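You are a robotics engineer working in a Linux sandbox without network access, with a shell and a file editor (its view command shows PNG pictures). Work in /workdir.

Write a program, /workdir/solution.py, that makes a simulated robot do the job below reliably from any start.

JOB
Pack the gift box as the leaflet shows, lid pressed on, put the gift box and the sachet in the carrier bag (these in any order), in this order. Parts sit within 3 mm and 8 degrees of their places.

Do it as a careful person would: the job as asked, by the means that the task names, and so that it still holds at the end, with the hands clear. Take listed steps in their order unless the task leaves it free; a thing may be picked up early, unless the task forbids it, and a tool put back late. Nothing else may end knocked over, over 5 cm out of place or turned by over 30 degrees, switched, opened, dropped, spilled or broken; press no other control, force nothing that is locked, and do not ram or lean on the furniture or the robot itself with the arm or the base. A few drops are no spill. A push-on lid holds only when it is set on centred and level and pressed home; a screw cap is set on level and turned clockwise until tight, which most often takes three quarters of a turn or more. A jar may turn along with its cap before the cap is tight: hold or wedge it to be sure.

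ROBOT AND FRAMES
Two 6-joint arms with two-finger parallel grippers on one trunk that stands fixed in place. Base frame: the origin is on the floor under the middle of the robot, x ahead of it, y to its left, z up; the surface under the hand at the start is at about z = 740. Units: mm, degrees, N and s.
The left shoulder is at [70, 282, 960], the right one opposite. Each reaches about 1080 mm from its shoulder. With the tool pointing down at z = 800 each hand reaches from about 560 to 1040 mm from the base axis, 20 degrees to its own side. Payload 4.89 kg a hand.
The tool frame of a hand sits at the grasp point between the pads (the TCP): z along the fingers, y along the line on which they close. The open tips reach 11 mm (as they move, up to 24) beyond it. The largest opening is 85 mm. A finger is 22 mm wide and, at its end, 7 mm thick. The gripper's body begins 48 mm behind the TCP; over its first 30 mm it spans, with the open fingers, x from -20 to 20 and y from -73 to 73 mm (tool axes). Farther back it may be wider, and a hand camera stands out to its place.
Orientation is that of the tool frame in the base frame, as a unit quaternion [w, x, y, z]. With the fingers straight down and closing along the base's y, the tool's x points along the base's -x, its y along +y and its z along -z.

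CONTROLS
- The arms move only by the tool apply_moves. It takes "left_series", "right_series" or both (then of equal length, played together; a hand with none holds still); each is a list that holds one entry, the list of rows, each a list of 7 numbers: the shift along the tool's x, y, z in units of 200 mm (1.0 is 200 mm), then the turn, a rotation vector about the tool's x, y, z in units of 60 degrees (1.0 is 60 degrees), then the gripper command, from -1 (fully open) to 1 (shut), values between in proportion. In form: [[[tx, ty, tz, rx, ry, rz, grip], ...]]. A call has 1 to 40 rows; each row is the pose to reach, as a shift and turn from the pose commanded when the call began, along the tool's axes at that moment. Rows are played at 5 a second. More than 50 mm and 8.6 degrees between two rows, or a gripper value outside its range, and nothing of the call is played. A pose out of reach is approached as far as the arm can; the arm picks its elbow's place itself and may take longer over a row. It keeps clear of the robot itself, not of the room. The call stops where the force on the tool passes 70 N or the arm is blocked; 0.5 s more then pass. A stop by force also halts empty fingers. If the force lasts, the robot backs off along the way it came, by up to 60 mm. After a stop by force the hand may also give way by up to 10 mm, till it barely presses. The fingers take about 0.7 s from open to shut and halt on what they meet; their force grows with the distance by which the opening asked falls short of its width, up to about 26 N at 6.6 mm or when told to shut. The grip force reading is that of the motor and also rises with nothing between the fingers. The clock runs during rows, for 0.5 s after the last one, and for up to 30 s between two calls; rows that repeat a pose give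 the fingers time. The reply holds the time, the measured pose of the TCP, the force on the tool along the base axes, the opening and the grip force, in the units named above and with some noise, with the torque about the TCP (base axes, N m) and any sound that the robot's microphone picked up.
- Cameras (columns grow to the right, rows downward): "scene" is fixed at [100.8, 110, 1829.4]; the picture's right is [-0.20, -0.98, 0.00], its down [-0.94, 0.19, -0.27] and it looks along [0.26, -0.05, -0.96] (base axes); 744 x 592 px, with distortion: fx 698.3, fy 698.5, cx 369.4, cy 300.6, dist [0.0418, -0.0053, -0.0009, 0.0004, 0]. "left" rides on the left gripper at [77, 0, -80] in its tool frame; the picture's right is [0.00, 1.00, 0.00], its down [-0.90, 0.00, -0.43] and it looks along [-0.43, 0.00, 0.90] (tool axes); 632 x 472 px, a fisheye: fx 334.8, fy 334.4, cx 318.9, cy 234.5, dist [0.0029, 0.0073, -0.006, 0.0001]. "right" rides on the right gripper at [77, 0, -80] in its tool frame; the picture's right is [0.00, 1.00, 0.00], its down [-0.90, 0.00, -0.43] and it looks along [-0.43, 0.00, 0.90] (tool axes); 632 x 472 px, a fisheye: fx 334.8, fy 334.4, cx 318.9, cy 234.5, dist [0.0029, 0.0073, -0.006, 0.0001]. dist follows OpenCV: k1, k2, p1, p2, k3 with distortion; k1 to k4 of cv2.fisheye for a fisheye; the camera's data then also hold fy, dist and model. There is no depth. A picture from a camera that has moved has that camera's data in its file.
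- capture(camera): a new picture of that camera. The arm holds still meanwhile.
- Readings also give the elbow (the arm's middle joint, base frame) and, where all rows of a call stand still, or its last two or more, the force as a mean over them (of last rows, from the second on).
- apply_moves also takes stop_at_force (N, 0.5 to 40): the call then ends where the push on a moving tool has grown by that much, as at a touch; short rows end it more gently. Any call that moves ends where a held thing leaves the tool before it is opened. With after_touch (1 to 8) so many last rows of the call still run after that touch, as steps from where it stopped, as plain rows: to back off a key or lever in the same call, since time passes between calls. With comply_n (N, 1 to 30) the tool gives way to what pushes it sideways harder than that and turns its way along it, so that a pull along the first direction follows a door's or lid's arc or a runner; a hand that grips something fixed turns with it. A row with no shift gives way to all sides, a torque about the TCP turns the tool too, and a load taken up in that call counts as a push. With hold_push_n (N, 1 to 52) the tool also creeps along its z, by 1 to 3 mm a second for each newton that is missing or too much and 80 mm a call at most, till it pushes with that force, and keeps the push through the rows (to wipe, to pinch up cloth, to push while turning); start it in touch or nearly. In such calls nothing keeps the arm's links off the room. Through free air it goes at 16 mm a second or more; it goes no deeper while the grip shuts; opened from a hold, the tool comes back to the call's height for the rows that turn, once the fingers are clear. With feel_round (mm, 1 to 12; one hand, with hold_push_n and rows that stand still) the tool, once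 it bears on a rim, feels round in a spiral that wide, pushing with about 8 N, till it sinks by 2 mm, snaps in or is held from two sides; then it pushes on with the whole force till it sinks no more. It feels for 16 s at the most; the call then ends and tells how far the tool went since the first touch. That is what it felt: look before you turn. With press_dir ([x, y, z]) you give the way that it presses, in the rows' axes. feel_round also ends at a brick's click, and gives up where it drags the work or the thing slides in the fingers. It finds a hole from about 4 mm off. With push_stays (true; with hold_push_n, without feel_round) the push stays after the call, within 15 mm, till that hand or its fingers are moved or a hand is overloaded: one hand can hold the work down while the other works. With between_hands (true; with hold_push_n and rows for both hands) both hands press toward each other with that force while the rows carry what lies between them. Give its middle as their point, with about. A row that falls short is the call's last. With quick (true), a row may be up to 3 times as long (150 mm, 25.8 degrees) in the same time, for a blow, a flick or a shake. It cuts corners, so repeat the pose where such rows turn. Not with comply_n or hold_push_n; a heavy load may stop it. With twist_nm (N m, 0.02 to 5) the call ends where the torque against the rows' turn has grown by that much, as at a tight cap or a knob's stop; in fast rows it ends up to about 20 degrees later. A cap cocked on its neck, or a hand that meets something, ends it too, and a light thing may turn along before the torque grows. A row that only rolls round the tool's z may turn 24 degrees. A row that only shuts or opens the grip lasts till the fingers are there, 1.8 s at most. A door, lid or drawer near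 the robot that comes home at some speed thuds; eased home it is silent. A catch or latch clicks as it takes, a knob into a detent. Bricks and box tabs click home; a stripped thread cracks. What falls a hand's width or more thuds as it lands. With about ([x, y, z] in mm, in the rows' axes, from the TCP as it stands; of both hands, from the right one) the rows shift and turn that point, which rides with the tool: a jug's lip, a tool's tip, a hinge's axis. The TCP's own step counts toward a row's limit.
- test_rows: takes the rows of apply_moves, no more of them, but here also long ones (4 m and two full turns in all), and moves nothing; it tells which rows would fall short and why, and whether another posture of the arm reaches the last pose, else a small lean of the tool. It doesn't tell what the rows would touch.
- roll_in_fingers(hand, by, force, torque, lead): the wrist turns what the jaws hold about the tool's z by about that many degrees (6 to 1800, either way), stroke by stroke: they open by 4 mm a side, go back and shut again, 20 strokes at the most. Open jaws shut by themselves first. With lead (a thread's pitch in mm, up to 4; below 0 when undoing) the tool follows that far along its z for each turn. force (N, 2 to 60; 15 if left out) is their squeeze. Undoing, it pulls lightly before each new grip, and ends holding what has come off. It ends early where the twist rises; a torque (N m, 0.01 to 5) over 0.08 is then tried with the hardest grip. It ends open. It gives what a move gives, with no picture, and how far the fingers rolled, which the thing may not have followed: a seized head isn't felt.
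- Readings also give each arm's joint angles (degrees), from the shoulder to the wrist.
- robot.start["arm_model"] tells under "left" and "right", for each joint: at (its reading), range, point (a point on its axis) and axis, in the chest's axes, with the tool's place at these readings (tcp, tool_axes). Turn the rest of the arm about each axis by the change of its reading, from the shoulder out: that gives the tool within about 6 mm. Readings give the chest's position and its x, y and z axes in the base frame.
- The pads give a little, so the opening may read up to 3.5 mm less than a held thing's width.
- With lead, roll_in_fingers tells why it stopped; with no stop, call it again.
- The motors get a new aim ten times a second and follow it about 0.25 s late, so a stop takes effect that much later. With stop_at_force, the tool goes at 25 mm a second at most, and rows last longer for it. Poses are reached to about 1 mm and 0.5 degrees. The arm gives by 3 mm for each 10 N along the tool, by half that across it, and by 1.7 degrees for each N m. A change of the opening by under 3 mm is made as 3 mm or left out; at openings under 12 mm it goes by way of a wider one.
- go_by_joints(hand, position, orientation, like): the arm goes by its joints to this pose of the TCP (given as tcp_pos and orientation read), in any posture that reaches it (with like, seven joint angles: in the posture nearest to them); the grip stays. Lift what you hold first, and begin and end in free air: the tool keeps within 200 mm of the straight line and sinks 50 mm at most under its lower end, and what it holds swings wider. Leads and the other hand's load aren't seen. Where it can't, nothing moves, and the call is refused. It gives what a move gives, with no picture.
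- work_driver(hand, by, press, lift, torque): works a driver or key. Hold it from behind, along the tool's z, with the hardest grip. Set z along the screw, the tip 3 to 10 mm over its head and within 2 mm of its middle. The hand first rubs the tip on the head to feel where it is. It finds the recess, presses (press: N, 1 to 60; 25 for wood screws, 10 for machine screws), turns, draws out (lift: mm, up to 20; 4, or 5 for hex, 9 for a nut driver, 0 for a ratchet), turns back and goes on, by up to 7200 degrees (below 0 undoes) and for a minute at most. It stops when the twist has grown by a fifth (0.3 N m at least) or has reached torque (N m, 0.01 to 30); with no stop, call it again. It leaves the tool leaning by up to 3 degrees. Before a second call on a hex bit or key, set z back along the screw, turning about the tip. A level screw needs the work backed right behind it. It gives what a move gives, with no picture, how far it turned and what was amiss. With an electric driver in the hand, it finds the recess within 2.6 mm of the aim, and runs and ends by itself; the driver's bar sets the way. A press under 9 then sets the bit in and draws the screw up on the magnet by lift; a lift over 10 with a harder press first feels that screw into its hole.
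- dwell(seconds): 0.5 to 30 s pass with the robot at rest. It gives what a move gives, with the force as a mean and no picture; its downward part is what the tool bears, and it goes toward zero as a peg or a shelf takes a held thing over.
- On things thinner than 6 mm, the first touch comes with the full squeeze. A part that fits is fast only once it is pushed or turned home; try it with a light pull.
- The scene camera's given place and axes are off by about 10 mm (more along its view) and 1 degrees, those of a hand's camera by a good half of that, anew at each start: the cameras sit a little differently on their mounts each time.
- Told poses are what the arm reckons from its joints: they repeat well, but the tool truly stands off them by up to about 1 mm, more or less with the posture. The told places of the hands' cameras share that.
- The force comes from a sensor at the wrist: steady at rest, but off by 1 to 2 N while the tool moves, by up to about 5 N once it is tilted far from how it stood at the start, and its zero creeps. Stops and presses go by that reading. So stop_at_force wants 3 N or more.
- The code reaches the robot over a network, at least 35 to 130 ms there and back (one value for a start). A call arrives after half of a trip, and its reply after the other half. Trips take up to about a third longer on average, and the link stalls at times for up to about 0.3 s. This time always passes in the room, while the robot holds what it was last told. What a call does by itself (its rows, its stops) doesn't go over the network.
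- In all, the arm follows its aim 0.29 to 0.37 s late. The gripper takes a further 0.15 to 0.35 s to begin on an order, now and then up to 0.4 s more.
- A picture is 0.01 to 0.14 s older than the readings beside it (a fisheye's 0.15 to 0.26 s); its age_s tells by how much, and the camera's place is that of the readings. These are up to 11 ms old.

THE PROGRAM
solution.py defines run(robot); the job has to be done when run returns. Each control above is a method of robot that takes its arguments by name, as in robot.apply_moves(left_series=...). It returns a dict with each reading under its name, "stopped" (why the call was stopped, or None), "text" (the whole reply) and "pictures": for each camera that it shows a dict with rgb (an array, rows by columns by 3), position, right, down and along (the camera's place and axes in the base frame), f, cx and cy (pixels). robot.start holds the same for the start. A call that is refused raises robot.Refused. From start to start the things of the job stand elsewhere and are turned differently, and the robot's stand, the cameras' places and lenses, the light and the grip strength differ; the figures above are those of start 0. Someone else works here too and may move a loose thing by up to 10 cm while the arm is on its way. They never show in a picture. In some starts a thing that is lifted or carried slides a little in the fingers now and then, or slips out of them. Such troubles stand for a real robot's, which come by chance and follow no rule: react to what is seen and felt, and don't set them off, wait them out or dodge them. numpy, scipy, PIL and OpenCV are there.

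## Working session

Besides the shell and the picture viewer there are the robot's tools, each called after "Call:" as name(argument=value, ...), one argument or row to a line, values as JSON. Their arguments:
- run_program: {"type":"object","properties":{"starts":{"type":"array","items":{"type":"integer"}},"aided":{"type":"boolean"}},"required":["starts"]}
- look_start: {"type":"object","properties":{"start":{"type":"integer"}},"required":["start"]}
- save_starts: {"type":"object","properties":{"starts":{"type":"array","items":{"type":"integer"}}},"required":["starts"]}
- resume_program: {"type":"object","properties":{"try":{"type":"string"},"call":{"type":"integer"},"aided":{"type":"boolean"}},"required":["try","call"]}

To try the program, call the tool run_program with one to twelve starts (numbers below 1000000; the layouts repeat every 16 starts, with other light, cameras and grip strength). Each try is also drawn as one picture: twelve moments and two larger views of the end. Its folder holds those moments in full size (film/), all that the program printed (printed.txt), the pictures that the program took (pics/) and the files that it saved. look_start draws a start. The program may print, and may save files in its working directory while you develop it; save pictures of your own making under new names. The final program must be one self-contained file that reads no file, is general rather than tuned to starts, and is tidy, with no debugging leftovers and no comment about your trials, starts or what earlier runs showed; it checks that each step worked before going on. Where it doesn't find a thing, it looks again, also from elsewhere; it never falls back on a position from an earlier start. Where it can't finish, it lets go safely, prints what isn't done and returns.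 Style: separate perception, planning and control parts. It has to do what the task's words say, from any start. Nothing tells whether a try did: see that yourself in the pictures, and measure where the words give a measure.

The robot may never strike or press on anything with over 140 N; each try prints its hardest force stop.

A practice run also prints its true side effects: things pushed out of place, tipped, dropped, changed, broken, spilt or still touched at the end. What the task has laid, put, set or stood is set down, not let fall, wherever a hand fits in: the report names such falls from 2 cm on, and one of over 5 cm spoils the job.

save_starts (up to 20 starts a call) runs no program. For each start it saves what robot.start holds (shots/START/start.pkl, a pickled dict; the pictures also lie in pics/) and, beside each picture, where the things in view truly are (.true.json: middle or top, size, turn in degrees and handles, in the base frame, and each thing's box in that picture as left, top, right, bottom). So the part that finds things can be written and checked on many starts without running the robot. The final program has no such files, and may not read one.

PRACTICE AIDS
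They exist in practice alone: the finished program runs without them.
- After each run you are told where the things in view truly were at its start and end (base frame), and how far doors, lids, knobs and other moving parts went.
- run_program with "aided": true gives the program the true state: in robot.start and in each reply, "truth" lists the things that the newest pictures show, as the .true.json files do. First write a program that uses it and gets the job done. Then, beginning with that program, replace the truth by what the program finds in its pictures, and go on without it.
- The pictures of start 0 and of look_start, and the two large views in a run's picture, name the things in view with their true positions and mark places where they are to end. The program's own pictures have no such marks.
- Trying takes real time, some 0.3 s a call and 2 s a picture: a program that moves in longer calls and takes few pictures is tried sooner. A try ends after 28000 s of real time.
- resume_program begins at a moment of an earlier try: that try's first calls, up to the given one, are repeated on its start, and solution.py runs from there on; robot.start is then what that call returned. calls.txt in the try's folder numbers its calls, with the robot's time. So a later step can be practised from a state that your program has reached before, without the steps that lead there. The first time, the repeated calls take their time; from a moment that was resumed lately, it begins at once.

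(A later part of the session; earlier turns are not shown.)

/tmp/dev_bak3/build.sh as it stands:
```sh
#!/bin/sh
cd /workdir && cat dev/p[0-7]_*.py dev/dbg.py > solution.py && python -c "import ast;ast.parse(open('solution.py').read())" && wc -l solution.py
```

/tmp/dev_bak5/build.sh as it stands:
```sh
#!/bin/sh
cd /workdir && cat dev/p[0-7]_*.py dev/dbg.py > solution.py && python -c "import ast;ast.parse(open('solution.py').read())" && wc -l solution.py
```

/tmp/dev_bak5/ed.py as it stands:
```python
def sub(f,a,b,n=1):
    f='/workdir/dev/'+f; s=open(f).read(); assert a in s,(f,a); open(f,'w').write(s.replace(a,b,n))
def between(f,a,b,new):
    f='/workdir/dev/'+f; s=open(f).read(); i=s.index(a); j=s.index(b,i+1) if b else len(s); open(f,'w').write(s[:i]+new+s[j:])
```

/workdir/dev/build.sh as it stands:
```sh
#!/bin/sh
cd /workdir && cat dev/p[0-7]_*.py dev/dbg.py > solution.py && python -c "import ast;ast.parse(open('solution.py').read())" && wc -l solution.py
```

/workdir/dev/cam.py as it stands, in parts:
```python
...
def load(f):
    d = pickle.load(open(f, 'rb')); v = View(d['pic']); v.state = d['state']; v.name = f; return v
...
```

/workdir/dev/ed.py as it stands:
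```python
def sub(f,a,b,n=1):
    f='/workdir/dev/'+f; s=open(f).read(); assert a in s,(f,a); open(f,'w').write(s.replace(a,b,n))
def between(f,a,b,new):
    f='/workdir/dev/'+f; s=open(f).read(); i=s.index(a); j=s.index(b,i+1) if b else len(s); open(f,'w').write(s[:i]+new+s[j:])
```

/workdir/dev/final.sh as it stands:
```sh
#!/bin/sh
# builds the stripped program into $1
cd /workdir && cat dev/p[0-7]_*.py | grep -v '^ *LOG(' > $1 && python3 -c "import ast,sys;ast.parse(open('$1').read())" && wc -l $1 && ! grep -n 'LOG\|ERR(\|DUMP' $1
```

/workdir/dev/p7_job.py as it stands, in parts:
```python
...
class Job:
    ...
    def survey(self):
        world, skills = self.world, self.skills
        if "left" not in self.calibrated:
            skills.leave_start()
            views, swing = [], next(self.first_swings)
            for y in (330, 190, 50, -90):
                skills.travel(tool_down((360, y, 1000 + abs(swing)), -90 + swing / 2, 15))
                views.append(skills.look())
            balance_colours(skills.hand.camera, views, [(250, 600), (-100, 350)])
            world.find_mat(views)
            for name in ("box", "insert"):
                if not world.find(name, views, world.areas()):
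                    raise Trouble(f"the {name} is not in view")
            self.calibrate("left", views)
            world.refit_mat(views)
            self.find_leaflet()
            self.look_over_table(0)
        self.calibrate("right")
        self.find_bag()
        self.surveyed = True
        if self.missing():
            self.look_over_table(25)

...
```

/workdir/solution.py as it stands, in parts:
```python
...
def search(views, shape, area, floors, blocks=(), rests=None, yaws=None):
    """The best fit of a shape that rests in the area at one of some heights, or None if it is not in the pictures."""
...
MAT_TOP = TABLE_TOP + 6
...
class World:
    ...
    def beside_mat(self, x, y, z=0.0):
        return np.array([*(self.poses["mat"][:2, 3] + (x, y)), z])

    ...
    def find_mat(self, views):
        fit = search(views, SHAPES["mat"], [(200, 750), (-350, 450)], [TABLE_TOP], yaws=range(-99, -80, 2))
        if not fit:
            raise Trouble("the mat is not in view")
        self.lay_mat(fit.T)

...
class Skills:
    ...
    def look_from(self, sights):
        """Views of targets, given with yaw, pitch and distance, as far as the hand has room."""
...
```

View /tmp/a.png

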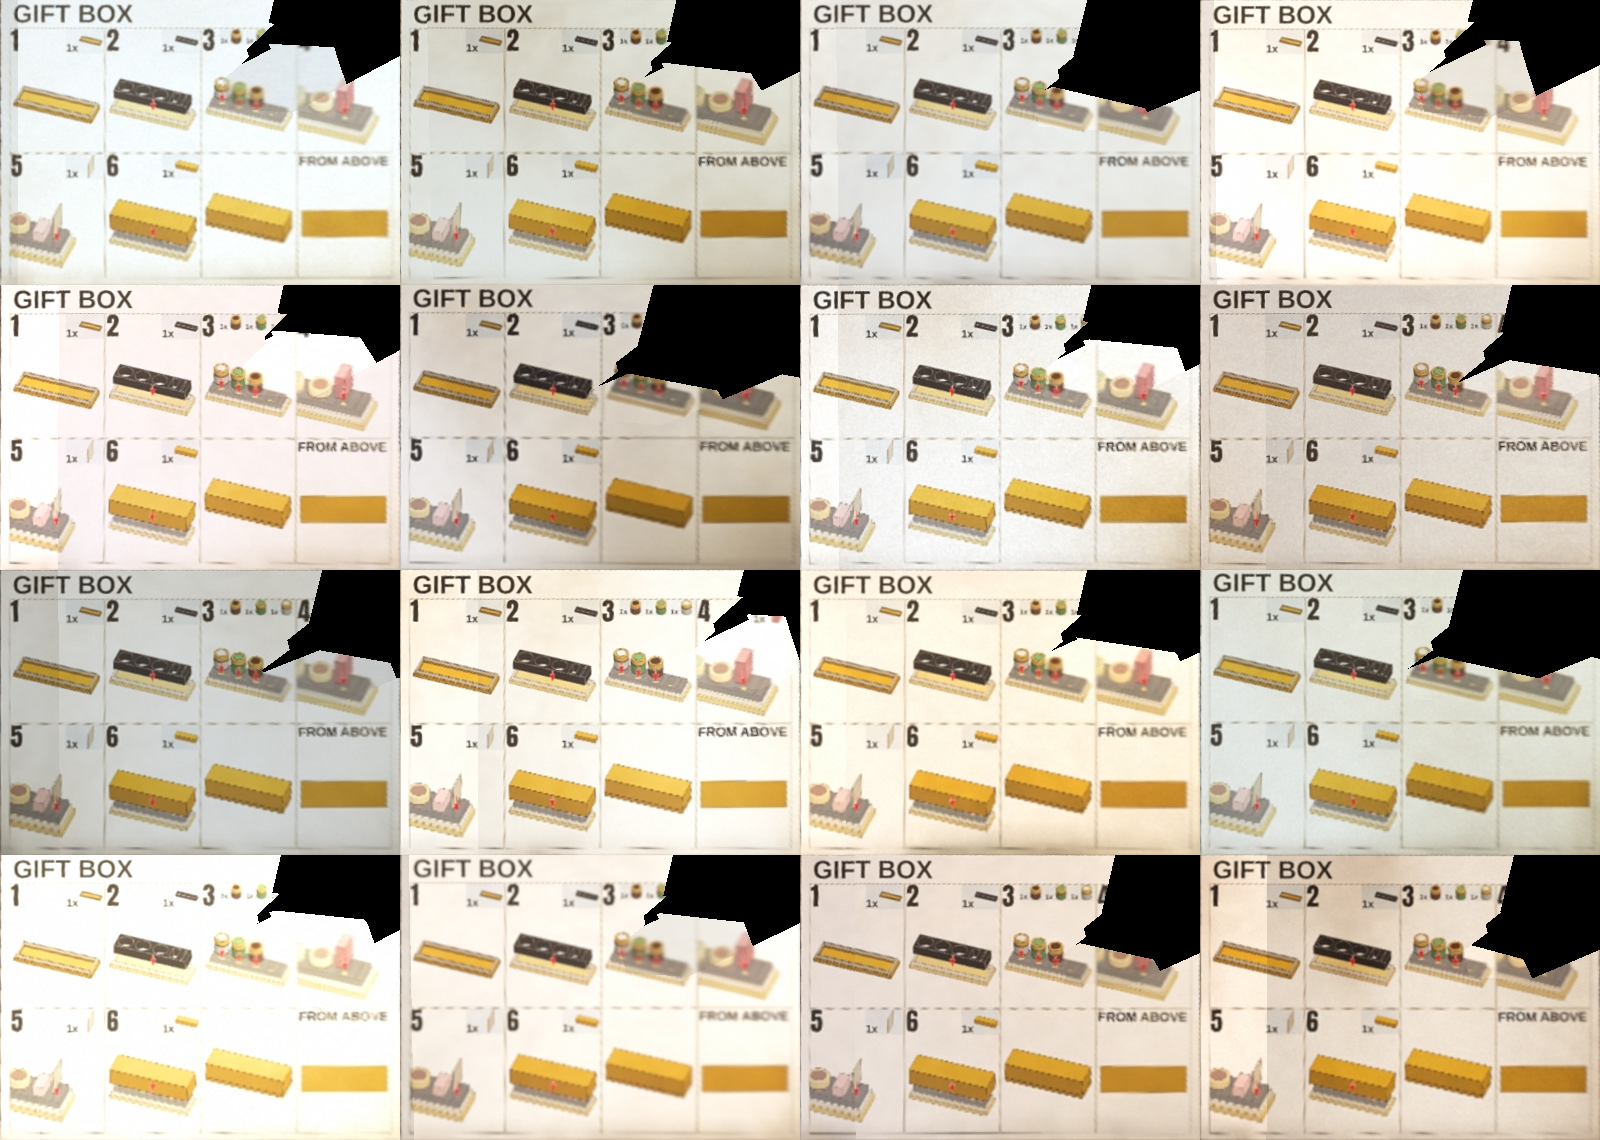

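```bash
cd /workdir; python3 - <<'E'
exec(open('/workdir/dev/ed.py').read())
sub('p7_job.py','''            world.find_mat(views)
''','''            world.find_mat(views)
            views += skills.look_from([(world.beside_mat(30, -110, MAT_TOP), -90 + swing / 2, 15, 330)])
''')
E
mkdir -p dev/bak7; cp dev/p*.py dev/bak7/; sh dev/final.sh solution.py; python3 - <<'E'
import ast,re,collections,builtins,symtable
s=open('/workdir/solution.py').read()
ns={}; exec(compile(s,'solution.py','exec'),ns)
t=ast.parse(s)
def walk(tab):
    for sym in tab.get_symbols():
        if sym.is_global() and sym.is_referenced() and sym.get_name() not in ns and not hasattr(builtins,sym.get_name()): print('undefined',sym.get_name(),tab.get_name())
    for c in tab.get_children(): walk(c)
walk(symtable.symtable(s,'s','exec'))
for f in ast.walk(t):
    if isinstance(f,ast.FunctionDef):
        st={n.id for n in ast.walk(f) if isinstance(n,ast.Name) and isinstance(n.ctx,ast.Store)}
        ld={n.id for n in ast.walk(f) if isinstance(n,ast.Name) and isinstance(n.ctx,ast.Load)}
        if st-ld-{'_'}: print(f.name,st-ld)
print([l for l in s.split('\n') if re.search(r'open\(|truth|pickle|print\(',l)])
print(max(map(len,s.split('\n'))))
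E
md5sum solution.py
```

```text
2396 solution.py
undefined name top
undefined yaw top
undefined lean top
undefined x top
undefined sign top
['                print(f"Trying to {title}: {trouble}.")', '        print("Not done: " + ", ".join(self.steps_left()) if self.steps_left() else "The job is done.")']
121
a32f023dedc3ccdb87fab3a104288576  solution.py
```

Call:
run_program(
  starts=[200,201,202,203,204,205,206,207,208,209,210,211],
)

```text
start 200: the program ran to its end; ended at 720 s after 401 calls; force stops 0; side effects: none; picture: runs/035_start200/film.png
truly, at the start (base frame, mm): gift box middle [547.0, 95.0, 755.0], turned 94.0 degrees; black box insert middle [464.0, 61.0, 758.0], turned 90.0 degrees; mini face cream pot middle [399.0, 307.0, 766.0], turned 40.0 degrees; mini clay mask pot middle [311.0, 336.0, 764.0], turned -170.0 degrees; mini night cream pot middle [551.0, 413.0, 763.0], turned -132.0 degrees; pink guest soap middle [580.0, 334.0, 766.0], turned -168.0 degrees; small thank-you tag middle [448.0, 189.0, 766.0], turned -88.0 degrees; gold box lid middle [374.0, 41.0, 767.0], turned -88.0 degrees; carrier bag middle [481.0, -272.0, 802.0]; sachet middle [578.0, 273.0, 794.0], turned -177.0 degrees
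truly, at the end (base frame, mm): gold box lid middle [482.0, -291.0, 770.0], turned -89.0 degrees; carrier bag middle [481.0, -271.0, 802.0]; sachet middle [481.0, -175.0, 788.0], turned -180.0 degrees; red tape gun middle [490.0, 777.0, 769.0], turned 10.0 degrees
The job is done.

start 201: the program ran to its end; ended at 750 s after 402 calls; force stops 0; side effects: none; picture: runs/035_start201/film.png
truly, at the start (base frame, mm): gift box middle [400.0, 122.0, 755.0], turned -178.0 degrees; black box insert middle [357.0, -16.0, 758.0], turned -95.0 degrees; mini face cream pot middle [389.0, 284.0, 766.0], turned -162.0 degrees; mini clay mask pot middle [259.0, 146.0, 766.0], turned 116.0 degrees; mini night cream pot middle [512.0, 357.0, 760.0], turned -75.0 degrees; pink guest soap middle [201.0, 301.0, 748.0], turned 85.0 degrees; small thank-you tag middle [350.0, 208.0, 766.0], turned -91.0 degrees; gold box lid middle [248.0, -1.0, 767.0], turned -91.0 degrees; carrier bag middle [381.0, -272.0, 802.0]; sachet middle [414.0, 383.0, 794.0], turned -33.0 degrees; lip balm leaflet middle [589.0, 125.0, 1480.0], turned -90.0 degrees
truly, at the end (base frame, mm): gold box lid middle [382.0, -291.0, 771.0], turned -90.0 degrees; carrier bag middle [383.0, -272.0, 802.0]; sachet middle [385.0, -177.0, 788.0], turned 0.0 degrees; red tape gun middle [390.0, 777.0, 769.0], turned 10.0 degrees
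The job is done.

start 202: the program ran to its end; ended at 798 s after 445 calls; force stops 0; side effects: none; picture: runs/035_start202/film.png
truly, at the start (base frame, mm): gift box middle [571.0, -15.0, 755.0], turned -90.0 degrees; black box insert middle [450.0, 19.0, 758.0], turned 95.0 degrees; mini face cream pot middle [535.0, 150.0, 766.0], turned 97.0 degrees; mini clay mask pot middle [633.0, 228.0, 757.0], turned -93.0 degrees; mini night cream pot middle [528.0, 377.0, 763.0], turned -163.0 degrees; pink guest soap middle [488.0, 275.0, 766.0], turned 168.0 degrees; small thank-you tag middle [455.0, 156.0, 766.0], turned -91.0 degrees; gold box lid middle [374.0, 13.0, 767.0], turned -91.0 degrees; carrier bag middle [481.0, -322.0, 802.0]; sachet middle [365.0, 388.0, 787.0], turned 178.0 degrees; lip balm leaflet middle [689.0, 75.0, 1480.0], turned -90.0 degrees; travel set leaflet middle [794.0, 75.0, 1480.0], turned -90.0 degrees
truly, at the end (base frame, mm): gift box middle [482.0, -341.0, 749.0], turned -89.0 degrees; gold box lid middle [482.0, -341.0, 771.0], turned -89.0 degrees; carrier bag middle [482.0, -322.0, 802.0]; sachet middle [481.0, -227.0, 788.0], turned 1.0 degrees; red tape gun middle [490.0, 727.0, 769.0], turned 10.0 degrees
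truly, parts that move: white carton right bottom flap turns from 90 (shut) to 0 (open) degrees: -0 at the start, -0 to -0 on the way, -0 at the end
Trying to pack the clay mask: what the hand held has slipped out.
The job is done.

start 203: the program ran to its end; ended at 874 s after 461 calls; force stops 0; side effects: none; picture: runs/035_start203/film.png
truly, at the start (base frame, mm): gift box middle [454.0, -8.0, 755.0], turned -83.0 degrees; black box insert middle [361.0, -32.0, 758.0], turned -90.0 degrees; mini face cream pot middle [345.0, 283.0, 766.0], turned 138.0 degrees; mini clay mask pot middle [235.0, 330.0, 763.0], turned 0.0 degrees; mini night cream pot middle [533.0, 301.0, 757.0], turned -99.0 degrees; pink guest soap middle [218.0, 114.0, 760.0], turned -71.0 degrees; small thank-you tag middle [356.0, 113.0, 766.0], turned -90.0 degrees; gold box lid middle [231.0, -47.0, 766.0], turned 77.0 degrees; carrier bag middle [381.0, -372.0, 802.0]; sachet middle [460.0, 203.0, 794.0], turned 83.0 degrees; lip balm leaflet middle [589.0, 25.0, 1480.0], turned -90.0 degrees
truly, at the end (base frame, mm): gift box middle [382.0, -391.0, 749.0], turned -90.0 degrees; black box insert middle [382.0, -390.0, 756.0], turned -90.0 degrees; mini face cream pot middle [381.0, -324.0, 764.0], turned 168.0 degrees; mini clay mask pot middle [382.0, -365.0, 764.0], turned 7.0 degrees; mini night cream pot middle [382.0, -408.0, 764.0], turned -87.0 degrees; gold box lid middle [382.0, -391.0, 770.0], turned 90.0 degrees; carrier bag middle [383.0, -374.0, 802.0]; sachet middle [384.0, -278.0, 788.0], turned 0.0 degrees; red tape gun middle [390.0, 677.0, 769.0], turned 10.0 degrees
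truly, parts that move: white carton right bottom flap turns from 90 (shut) to 0 (open) degrees: -0 at the start, -0 to -0 on the way, -0 at the end; white carton right wall turns from 90 (shut) to 0 (open) degrees: 2 at the start, 2 to 2 on the way, 2 at the end; white carton back bottom flap turns from 90 (shut) to 0 (open) degrees: 0 at the start, 0 to 0 on the way, 0 at the end; white carton back wall turns from 90 (shut) to 0 (open) degrees: 178 at the start, 178 to 178 on the way, 178 at the end; white carton right top flap turns from 90 (shut) to 0 (open) degrees: -0 at the start, -0 to -0 on the way, -0 at the end
Trying to pack the clay mask: the clay mask is not where it was.
The job is done.

start 204: the program ran to its end; ended at 680 s after 388 calls; force stops 0; side effects: none; picture: runs/035_start204/film.png
truly, at the start (base frame, mm): gift box middle [527.0, -85.0, 755.0], turned -92.0 degrees; black box insert middle [447.0, -82.0, 758.0], turned -92.0 degrees; mini face cream pot middle [319.0, 153.0, 763.0], turned 125.0 degrees; mini clay mask pot middle [514.0, 90.0, 766.0], turned 118.0 degrees; mini night cream pot middle [316.0, 93.0, 763.0], turned 169.0 degrees; pink guest soap middle [472.0, 288.0, 760.0], turned 137.0 degrees; small thank-you tag middle [448.0, 63.0, 766.0], turned -92.0 degrees; gold box lid middle [344.0, -75.0, 767.0], turned -92.0 degrees; carrier bag middle [481.0, -422.0, 802.0]; sachet middle [373.0, 261.0, 794.0], turned 98.0 degrees; lip balm leaflet middle [689.0, -25.0, 1480.0], turned -90.0 degrees
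truly, at the end (base frame, mm): gift box middle [482.0, -441.0, 749.0], turned -90.0 degrees; black box insert middle [482.0, -440.0, 756.0], turned -90.0 degrees; mini face cream pot middle [482.0, -375.0, 764.0], turned 171.0 degrees; mini clay mask pot middle [483.0, -416.0, 764.0], turned 131.0 degrees; mini night cream pot middle [482.0, -459.0, 764.0], turned -169.0 degrees; pink guest soap middle [482.0, -494.0, 764.0], turned 90.0 degrees; gold box lid middle [483.0, -441.0, 771.0], turned -90.0 degrees; carrier bag middle [483.0, -422.0, 802.0]; sachet middle [483.0, -328.0, 788.0], turned 1.0 degrees; red tape gun middle [490.0, 627.0, 769.0], turned 10.0 degrees
truly, parts that move: white carton right bottom flap turns from 90 (shut) to 0 (open) degrees: -0 at the start, -0 to -0 on the way, -0 at the end; white carton back bottom flap turns from 90 (shut) to 0 (open) degrees: 0 at the start, 0 to 0 on the way, 0 at the end; white carton right wall turns from 90 (shut) to 0 (open) degrees: 2 at the start, 2 to 2 on the way, 2 at the end; white carton back wall turns from 90 (shut) to 0 (open) degrees: 178 at the start, 178 to 178 on the way, 178 at the end
Trying to pack the insert: the insert is not where it was.
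The job is done.

start 205: the program ran to its end; ended at 675 s after 378 calls; force stops 0; side effects: none; picture: runs/035_start205/film.png
truly, at the start (base frame, mm): gift box middle [491.0, -32.0, 755.0], turned -90.0 degrees; black box insert middle [411.0, -32.0, 758.0], turned -90.0 degrees; mini face cream pot middle [270.0, 132.0, 763.0], turned -169.0 degrees; mini clay mask pot middle [417.0, 225.0, 766.0], turned 1.0 degrees; mini night cream pot middle [298.0, 308.0, 766.0], turned -118.0 degrees; pink guest soap middle [458.0, 337.0, 760.0], turned 57.0 degrees; small thank-you tag middle [406.0, 113.0, 766.0], turned -90.0 degrees; gold box lid middle [309.0, -85.0, 767.0], turned -85.0 degrees; carrier bag middle [431.0, -372.0, 802.0]; sachet middle [545.0, 255.0, 794.0], turned -88.0 degrees; lip balm leaflet middle [639.0, 25.0, 1480.0], turned -90.0 degrees; travel set leaflet middle [744.0, 25.0, 1480.0], turned -90.0 degrees
truly, at the end (base frame, mm): gift box middle [432.0, -391.0, 749.0], turned -89.0 degrees; black box insert middle [432.0, -391.0, 756.0], turned -90.0 degrees; mini face cream pot middle [431.0, -325.0, 764.0], turned -99.0 degrees; mini clay mask pot middle [432.0, -366.0, 764.0], turned 2.0 degrees; mini night cream pot middle [432.0, -409.0, 764.0], turned -154.0 degrees; pink guest soap middle [432.0, -444.0, 764.0], turned 90.0 degrees; small thank-you tag middle [432.0, -468.0, 764.0], turned -179.0 degrees; gold box lid middle [432.0, -391.0, 770.0], turned -90.0 degrees; carrier bag middle [432.0, -373.0, 802.0]; sachet middle [432.0, -277.0, 788.0], turned -180.0 degrees; red tape gun middle [440.0, 677.0, 769.0], turned 10.0 degrees
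truly, parts that move: white carton right bottom flap turns from 90 (shut) to 0 (open) degrees: -0 at the start, -0 to -0 on the way, -0 at the end; white carton back bottom flap turns from 90 (shut) to 0 (open) degrees: 0 at the start, 0 to 0 on the way, 0 at the end; white carton right wall turns from 90 (shut) to 0 (open) degrees: 2 at the start, 2 to 2 on the way, 2 at the end; white carton back wall turns from 90 (shut) to 0 (open) degrees: 178 at the start, 178 to 178 on the way, 178 at the end
The job is done.

start 206: the program ran to its end; ended at 656 s after 375 calls; force stops 0; side effects: none; picture: runs/035_start206/film.png
truly, at the start (base frame, mm): gift box middle [591.0, -43.0, 755.0], turned -88.0 degrees; black box insert middle [511.0, -45.0, 758.0], turned -88.0 degrees; mini face cream pot middle [477.0, 194.0, 766.0], turned -74.0 degrees; mini clay mask pot middle [439.0, 72.0, 766.0], turned -83.0 degrees; mini night cream pot middle [619.0, 118.0, 766.0], turned -6.0 degrees; pink guest soap middle [357.0, 112.0, 748.0], turned 125.0 degrees; small thank-you tag middle [502.0, 100.0, 766.0], turned -88.0 degrees; gold box lid middle [402.0, -93.0, 767.0], turned -76.0 degrees; carrier bag middle [531.0, -372.0, 802.0]; sachet middle [559.0, 289.0, 794.0], turned 156.0 degrees; lip balm leaflet middle [739.0, 25.0, 1480.0], turned -90.0 degrees
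truly, at the end (base frame, mm): gift box middle [533.0, -390.0, 749.0], turned -89.0 degrees; black box insert middle [533.0, -390.0, 756.0], turned -89.0 degrees; mini face cream pot middle [531.0, -324.0, 764.0], turned -72.0 degrees; mini clay mask pot middle [532.0, -366.0, 764.0], turned -78.0 degrees; mini night cream pot middle [533.0, -408.0, 764.0], turned 1.0 degrees; pink guest soap middle [533.0, -444.0, 764.0], turned 91.0 degrees; small thank-you tag middle [534.0, -467.0, 764.0], turned -179.0 degrees; gold box lid middle [533.0, -390.0, 770.0], turned -89.0 degrees; carrier bag middle [533.0, -372.0, 802.0]; sachet middle [533.0, -277.0, 788.0], turned -180.0 degrees; red tape gun middle [540.0, 677.0, 769.0], turned 10.0 degrees; white carton right bottom flap middle [439.0, 908.0, 744.0], turned to -0.0 degrees (shut 90.0, open 0.0); white carton back bottom flap middle [435.0, 944.0, 751.0], turned to 0.0 degrees (shut 90.0, open 0.0)
truly, parts that move: white carton right bottom flap turns from 90 (shut) to 0 (open) degrees: -0 at the start, -0 to -0 on the way, -0 at the end; white carton back bottom flap turns from 90 (shut) to 0 (open) degrees: 0 at the start, 0 to 0 on the way, 0 at the end
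The job is done.

start 207: the program ran to its end; ended at 727 s after 414 calls; force stops 0; side effects: none; picture: runs/035_start207/film.png
truly, at the start (base frame, mm): gift box middle [541.0, 68.0, 755.0], turned -90.0 degrees; black box insert middle [461.0, 68.0, 758.0], turned -90.0 degrees; mini face cream pot middle [526.0, 220.0, 766.0], turned 112.0 degrees; mini clay mask pot middle [554.0, 428.0, 764.0], turned 28.0 degrees; mini night cream pot middle [324.0, 304.0, 764.0], turned 101.0 degrees; pink guest soap middle [473.0, 373.0, 766.0], turned -167.0 degrees; small thank-you tag middle [456.0, 213.0, 766.0], turned -90.0 degrees; gold box lid middle [378.0, 68.0, 767.0], turned -90.0 degrees; carrier bag middle [481.0, -272.0, 802.0]; sachet middle [564.0, 298.0, 794.0], turned -100.0 degrees
truly, at the end (base frame, mm): gold box lid middle [482.0, -290.0, 771.0], turned -90.0 degrees; carrier bag middle [483.0, -272.0, 802.0]; sachet middle [484.0, -177.0, 788.0], turned -180.0 degrees; red tape gun middle [490.0, 777.0, 769.0], turned 10.0 degrees
Trying to pack the insert: the insert is not where it was.
The job is done.

start 208: the program ran to its end; ended at 730 s after 404 calls; force stops 0; side effects: none; picture: runs/035_start208/film.png
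truly, at the start (base frame, mm): gift box middle [488.0, 34.0, 755.0], turned -88.0 degrees; black box insert middle [408.0, 32.0, 758.0], turned -88.0 degrees; mini face cream pot middle [375.0, 288.0, 766.0], turned 140.0 degrees; mini clay mask pot middle [403.0, 352.0, 766.0], turned -93.0 degrees; mini night cream pot middle [313.0, 206.0, 766.0], turned 148.0 degrees; pink guest soap middle [529.0, 174.0, 766.0], turned -165.0 degrees; small thank-you tag middle [398.0, 176.0, 766.0], turned -88.0 degrees; gold box lid middle [297.0, -2.0, 767.0], turned -78.0 degrees; carrier bag middle [431.0, -322.0, 802.0]; sachet middle [616.0, 324.0, 752.0], turned -113.0 degrees
truly, at the end (base frame, mm): gold box lid middle [433.0, -340.0, 770.0], turned -89.0 degrees; carrier bag middle [434.0, -321.0, 802.0]; sachet middle [434.0, -225.0, 788.0], turned -180.0 degrees; red tape gun middle [440.0, 727.0, 769.0], turned 10.0 degrees
truly, parts that move: white carton right bottom flap turns from 90 (shut) to 0 (open) degrees: -0 at the start, -0 to -0 on the way, -0 at the end
The job is done.

start 209: the program ran to its end; ended at 807 s after 443 calls; force stops 0; side effects: none; picture: runs/035_start209/film.png
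truly, at the start (base frame, mm): gift box middle [532.0, 3.0, 755.0], turned -89.0 degrees; black box insert middle [461.0, -62.0, 758.0], turned 90.0 degrees; mini face cream pot middle [367.0, 268.0, 766.0], turned 140.0 degrees; mini clay mask pot middle [325.0, 169.0, 766.0], turned 8.0 degrees; mini night cream pot middle [554.0, 165.0, 766.0], turned 36.0 degrees; pink guest soap middle [391.0, 84.0, 766.0], turned -153.0 degrees; small thank-you tag middle [445.0, 146.0, 766.0], turned -89.0 degrees; gold box lid middle [349.0, -65.0, 767.0], turned 82.0 degrees; carrier bag middle [481.0, -372.0, 802.0]; sachet middle [657.0, 294.0, 752.0], turned -105.0 degrees; lip balm leaflet middle [689.0, 25.0, 1480.0], turned -90.0 degrees
truly, at the end (base frame, mm): gold box lid middle [482.0, -392.0, 770.0], turned 89.0 degrees; carrier bag middle [484.0, -371.0, 802.0]; sachet middle [486.0, -277.0, 788.0], turned 180.0 degrees; red tape gun middle [490.0, 677.0, 769.0], turned 10.0 degrees
truly, parts that move: white carton right bottom flap turns from 90 (shut) to 0 (open) degrees: -0 at the start, -0 to -0 on the way, -0 at the end; white carton back bottom flap turns from 90 (shut) to 0 (open) degrees: 0 at the start, 0 to 0 on the way, 0 at the end; white carton right wall turns from 90 (shut) to 0 (open) degrees: 2 at the start, 2 to 2 on the way, 2 at the end
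Trying to pack the lid: the lid is not where it was.
The job is done.

start 210: the program ran to its end; ended at 704 s after 403 calls; force stops 0; side effects: none; picture: runs/035_start210/film.png
truly, at the start (base frame, mm): gift box middle [613.0, -43.0, 755.0], turned -96.0 degrees; black box insert middle [511.0, 18.0, 758.0], turned -90.0 degrees; mini face cream pot middle [588.0, 379.0, 764.0], turned -148.0 degrees; mini clay mask pot middle [368.0, 152.0, 763.0], turned 99.0 degrees; mini night cream pot middle [438.0, 256.0, 766.0], turned 146.0 degrees; pink guest soap middle [387.0, 279.0, 766.0], turned -155.0 degrees; small thank-you tag middle [506.0, 163.0, 766.0], turned -90.0 degrees; gold box lid middle [428.0, 18.0, 767.0], turned -90.0 degrees; carrier bag middle [531.0, -322.0, 802.0]; sachet middle [620.0, 245.0, 794.0], turned 61.0 degrees; lip balm leaflet middle [739.0, 75.0, 1480.0], turned -90.0 degrees
truly, at the end (base frame, mm): gold box lid middle [533.0, -340.0, 771.0], turned -90.0 degrees; carrier bag middle [534.0, -323.0, 802.0]; sachet middle [535.0, -228.0, 788.0], turned 0.0 degrees; red tape gun middle [540.0, 727.0, 769.0], turned 10.0 degrees
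Trying to pack the night cream: what the hand held has slipped out.
The job is done.

start 211: the program ran to its end; ended at 640 s after 353 calls; force stops 0; side effects: none; picture: runs/035_start211/film.png
truly, at the start (base frame, mm): gift box middle [601.0, -104.0, 755.0], turned 83.0 degrees; black box insert middle [504.0, -123.0, 758.0], turned -92.0 degrees; mini face cream pot middle [388.0, 38.0, 766.0], turned 48.0 degrees; mini clay mask pot middle [530.0, 159.0, 766.0], turned 30.0 degrees; mini night cream pot middle [443.0, 99.0, 766.0], turned -102.0 degrees; pink guest soap middle [599.0, 65.0, 766.0], turned 64.0 degrees; small thank-you tag middle [503.0, 22.0, 766.0], turned -92.0 degrees; gold box lid middle [382.0, -151.0, 767.0], turned -102.0 degrees; carrier bag middle [531.0, -472.0, 802.0]; sachet middle [614.0, 175.0, 794.0], turned -86.0 degrees
truly, at the end (base frame, mm): gift box middle [534.0, -492.0, 749.0], turned 91.0 degrees; black box insert middle [533.0, -492.0, 756.0], turned -89.0 degrees; mini face cream pot middle [533.0, -426.0, 764.0], turned 63.0 degrees; mini clay mask pot middle [533.0, -468.0, 764.0], turned 54.0 degrees; mini night cream pot middle [533.0, -511.0, 764.0], turned -97.0 degrees; pink guest soap middle [534.0, -546.0, 764.0], turned 91.0 degrees; small thank-you tag middle [534.0, -569.0, 764.0], turned -179.0 degrees; gold box lid middle [534.0, -492.0, 770.0], turned -89.0 degrees; carrier bag middle [532.0, -472.0, 802.0]; sachet middle [531.0, -377.0, 788.0], turned -180.0 degrees; red tape gun middle [540.0, 577.0, 769.0], turned 10.0 degrees
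truly, parts that move: white carton right bottom flap turns from 90 (shut) to 0 (open) degrees: -0 at the start, -0 to -0 on the way, -0 at the end; white carton back bottom flap turns from 90 (shut) to 0 (open) degrees: 0 at the start, 0 to 0 on the way, 0 at the end; white carton right wall turns from 90 (shut) to 0 (open) degrees: 2 at the start, 2 to 2 on the way, 2 at the end; white carton back wall turns from 90 (shut) to 0 (open) degrees: 178 at the start, 178 to 178 on the way, 178 at the end
The job is done.
```

```bash
cd /workdir; ls runs/035_start200 runs/035_start200/film; ls runs/035_start200/pics | head -5; ls runs/035_start200/pics | wc -l; sed -n '1,4p;250,256p' runs/035_start200/calls.txt | cut -c1-200; for d in runs/03[234]_*; do grep -q "not where it was" $d/log.txt && { echo $d; grep -B12 "TROUBLE.*not where it was" $d/log.txt | grep "TRUTH\|TROUBLE" | cut -c1-120; }; done
```

```text
runs/035_start200:
calls.txt
film
film.png
pics
printed.txt
solution.py

runs/035_start200/film:
00_0s.png
01_32s.png
02_63s.png
03_90s.png
04_145s.png
05_188s.png
06_238s.png
07_303s.png
08_378s.png
09_477s.png
10_596s.png
11_720s.png
000_left.json
000_left.png
000_right.json
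000_right.png
000_scene.json
190
1 4.7 s apply_moves
2 8.6 s apply_moves
3 8.7 s test_rows
4 14.0 s apply_moves
250 435.0 s apply_moves
251 435.1 s capture
252 436.5 s apply_moves
253 437.6 s apply_moves
254 441.2 s apply_moves
255 442.7 s apply_moves
256 445.0 s apply_moves
runs/032_start152
TRUTH insert [464.0, 61.0, 758.0] -> [475.0, -32.0, 758.0] 0
TROUBLE the insert is not where it was w117.pkl 
runs/032_start154
TRUTH clay mask [373.0, 237.0, 796.0] -> [374.0, 236.0, 772.0] 90
TRUTH clay mask [374.0, 236.0, 772.0] -> [375.0, 236.0, 763.0] 90
TRUTH clay mask [375.0, 236.0, 763.0] -> [375.0, 230.0, 763.0] 90
TROUBLE the clay mask is not where it was w186.pkl 
runs/033_start170
TRUTH face cream [535.0, 150.0, 766.0] -> [553.0, 209.0, 766.0] 0
TROUBLE the face cream is not where it was w120.pkl 
runs/033_start171
TRUTH night cream [533.0, 301.0, 757.0] -> [632.0, 293.0, 757.0] 90
TROUBLE the night cream is not where it was w194.pkl 
runs/034_start176
TRUTH face cream [375.0, 288.0, 766.0] -> [329.0, 319.0, 766.0] 0
TROUBLE the face cream is not where it was w120.pkl 
```

```bash
cd /workdir; cat > dev/t_verify.py <<'E'
import sys,glob,json,cv2,numpy as np
ims=[];ends=[]
for d in sorted(glob.glob('/workdir/runs/'+sys.argv[1]+'_*')):
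    best=None
    for f in sorted(glob.glob(d+'/pics/*_left.png')+glob.glob(d+'/pics/*_right.png'))[::-1]:
        im=cv2.imread(f); b,g,r=np.moveaxis(np.log(cv2.GaussianBlur(im,(0,0),1.5)+8.),-1,0)
        green=(g-r>0.12)&(g-b>0.2)&(g>4.2)
        pink=(r-g>0.14)&(g-b<0.09)&(r>5.0)
        if green.sum()>500 and pink.sum()>500:
            c=np.argwhere(green).mean(0); p=np.argwhere(pink); p=p[np.linalg.norm(p-c,axis=1)<260]
            j=json.load(open(f[:-3]+'json'))
            if len(p)>500 and j['position'][2]<950 and j['position'][2]>900 and np.argwhere(green).std(0).max()<25:
                best=(f,im,(c+np.median(p,0))/2); break
    if best is None: print(d,'none'); ims.append(np.zeros((300,300,3),np.uint8)); continue
    f,im,c=best; t=cv2.resize(cv2.getRectSubPix(im,(420,420),(float(np.clip(c[1],210,422)),float(np.clip(c[0],210,262)))),(300,300),interpolation=cv2.INTER_AREA)
    cv2.putText(t,d[-3:]+' '+f.split('/')[-1][:3],(4,18),0,.6,(0,0,255),2); ims.append(t)
    e=cv2.imread(sorted(glob.glob(d+'/film/*.png'))[-1]); ends.append(cv2.resize(e,(372,296),interpolation=cv2.INTER_AREA))
for L,o in ((ims,'/tmp/a.png'),(ends,'/tmp/b.png')):
    while len(L)%4: L.append(L[0]*0)
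    cv2.imwrite(o,np.vstack([np.hstack(L[k:k+4]) for k in range(0,len(L),4)]))
E
python3 dev/t_verify.py 035
```

```text
(no output)
```

View /tmp/a.png

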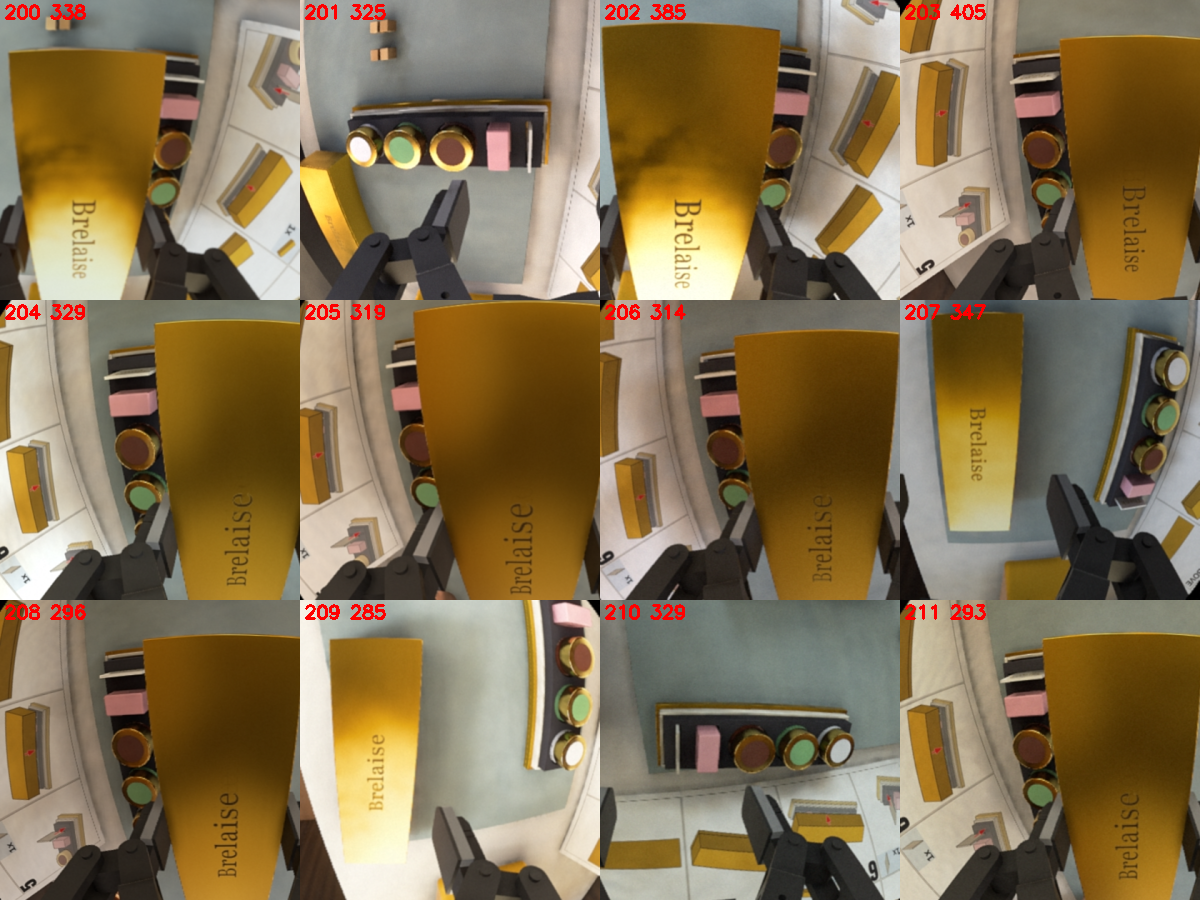

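View /tmp/b.png

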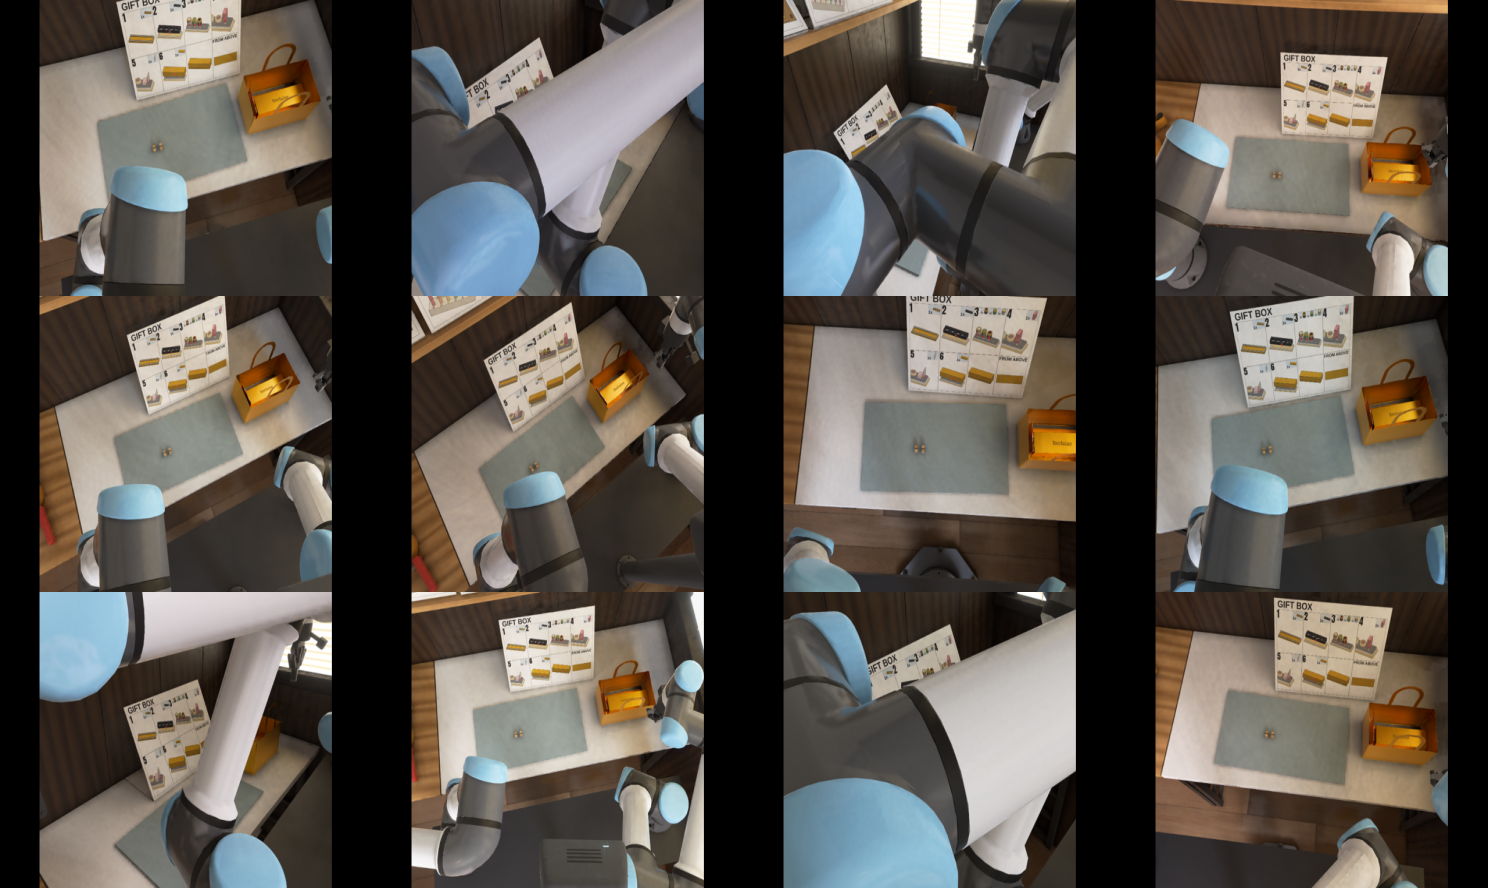

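```bash
cd /workdir; cp solution.py dev/final_v1.py; sh dev/build.sh
```

```text
2465 solution.py
```

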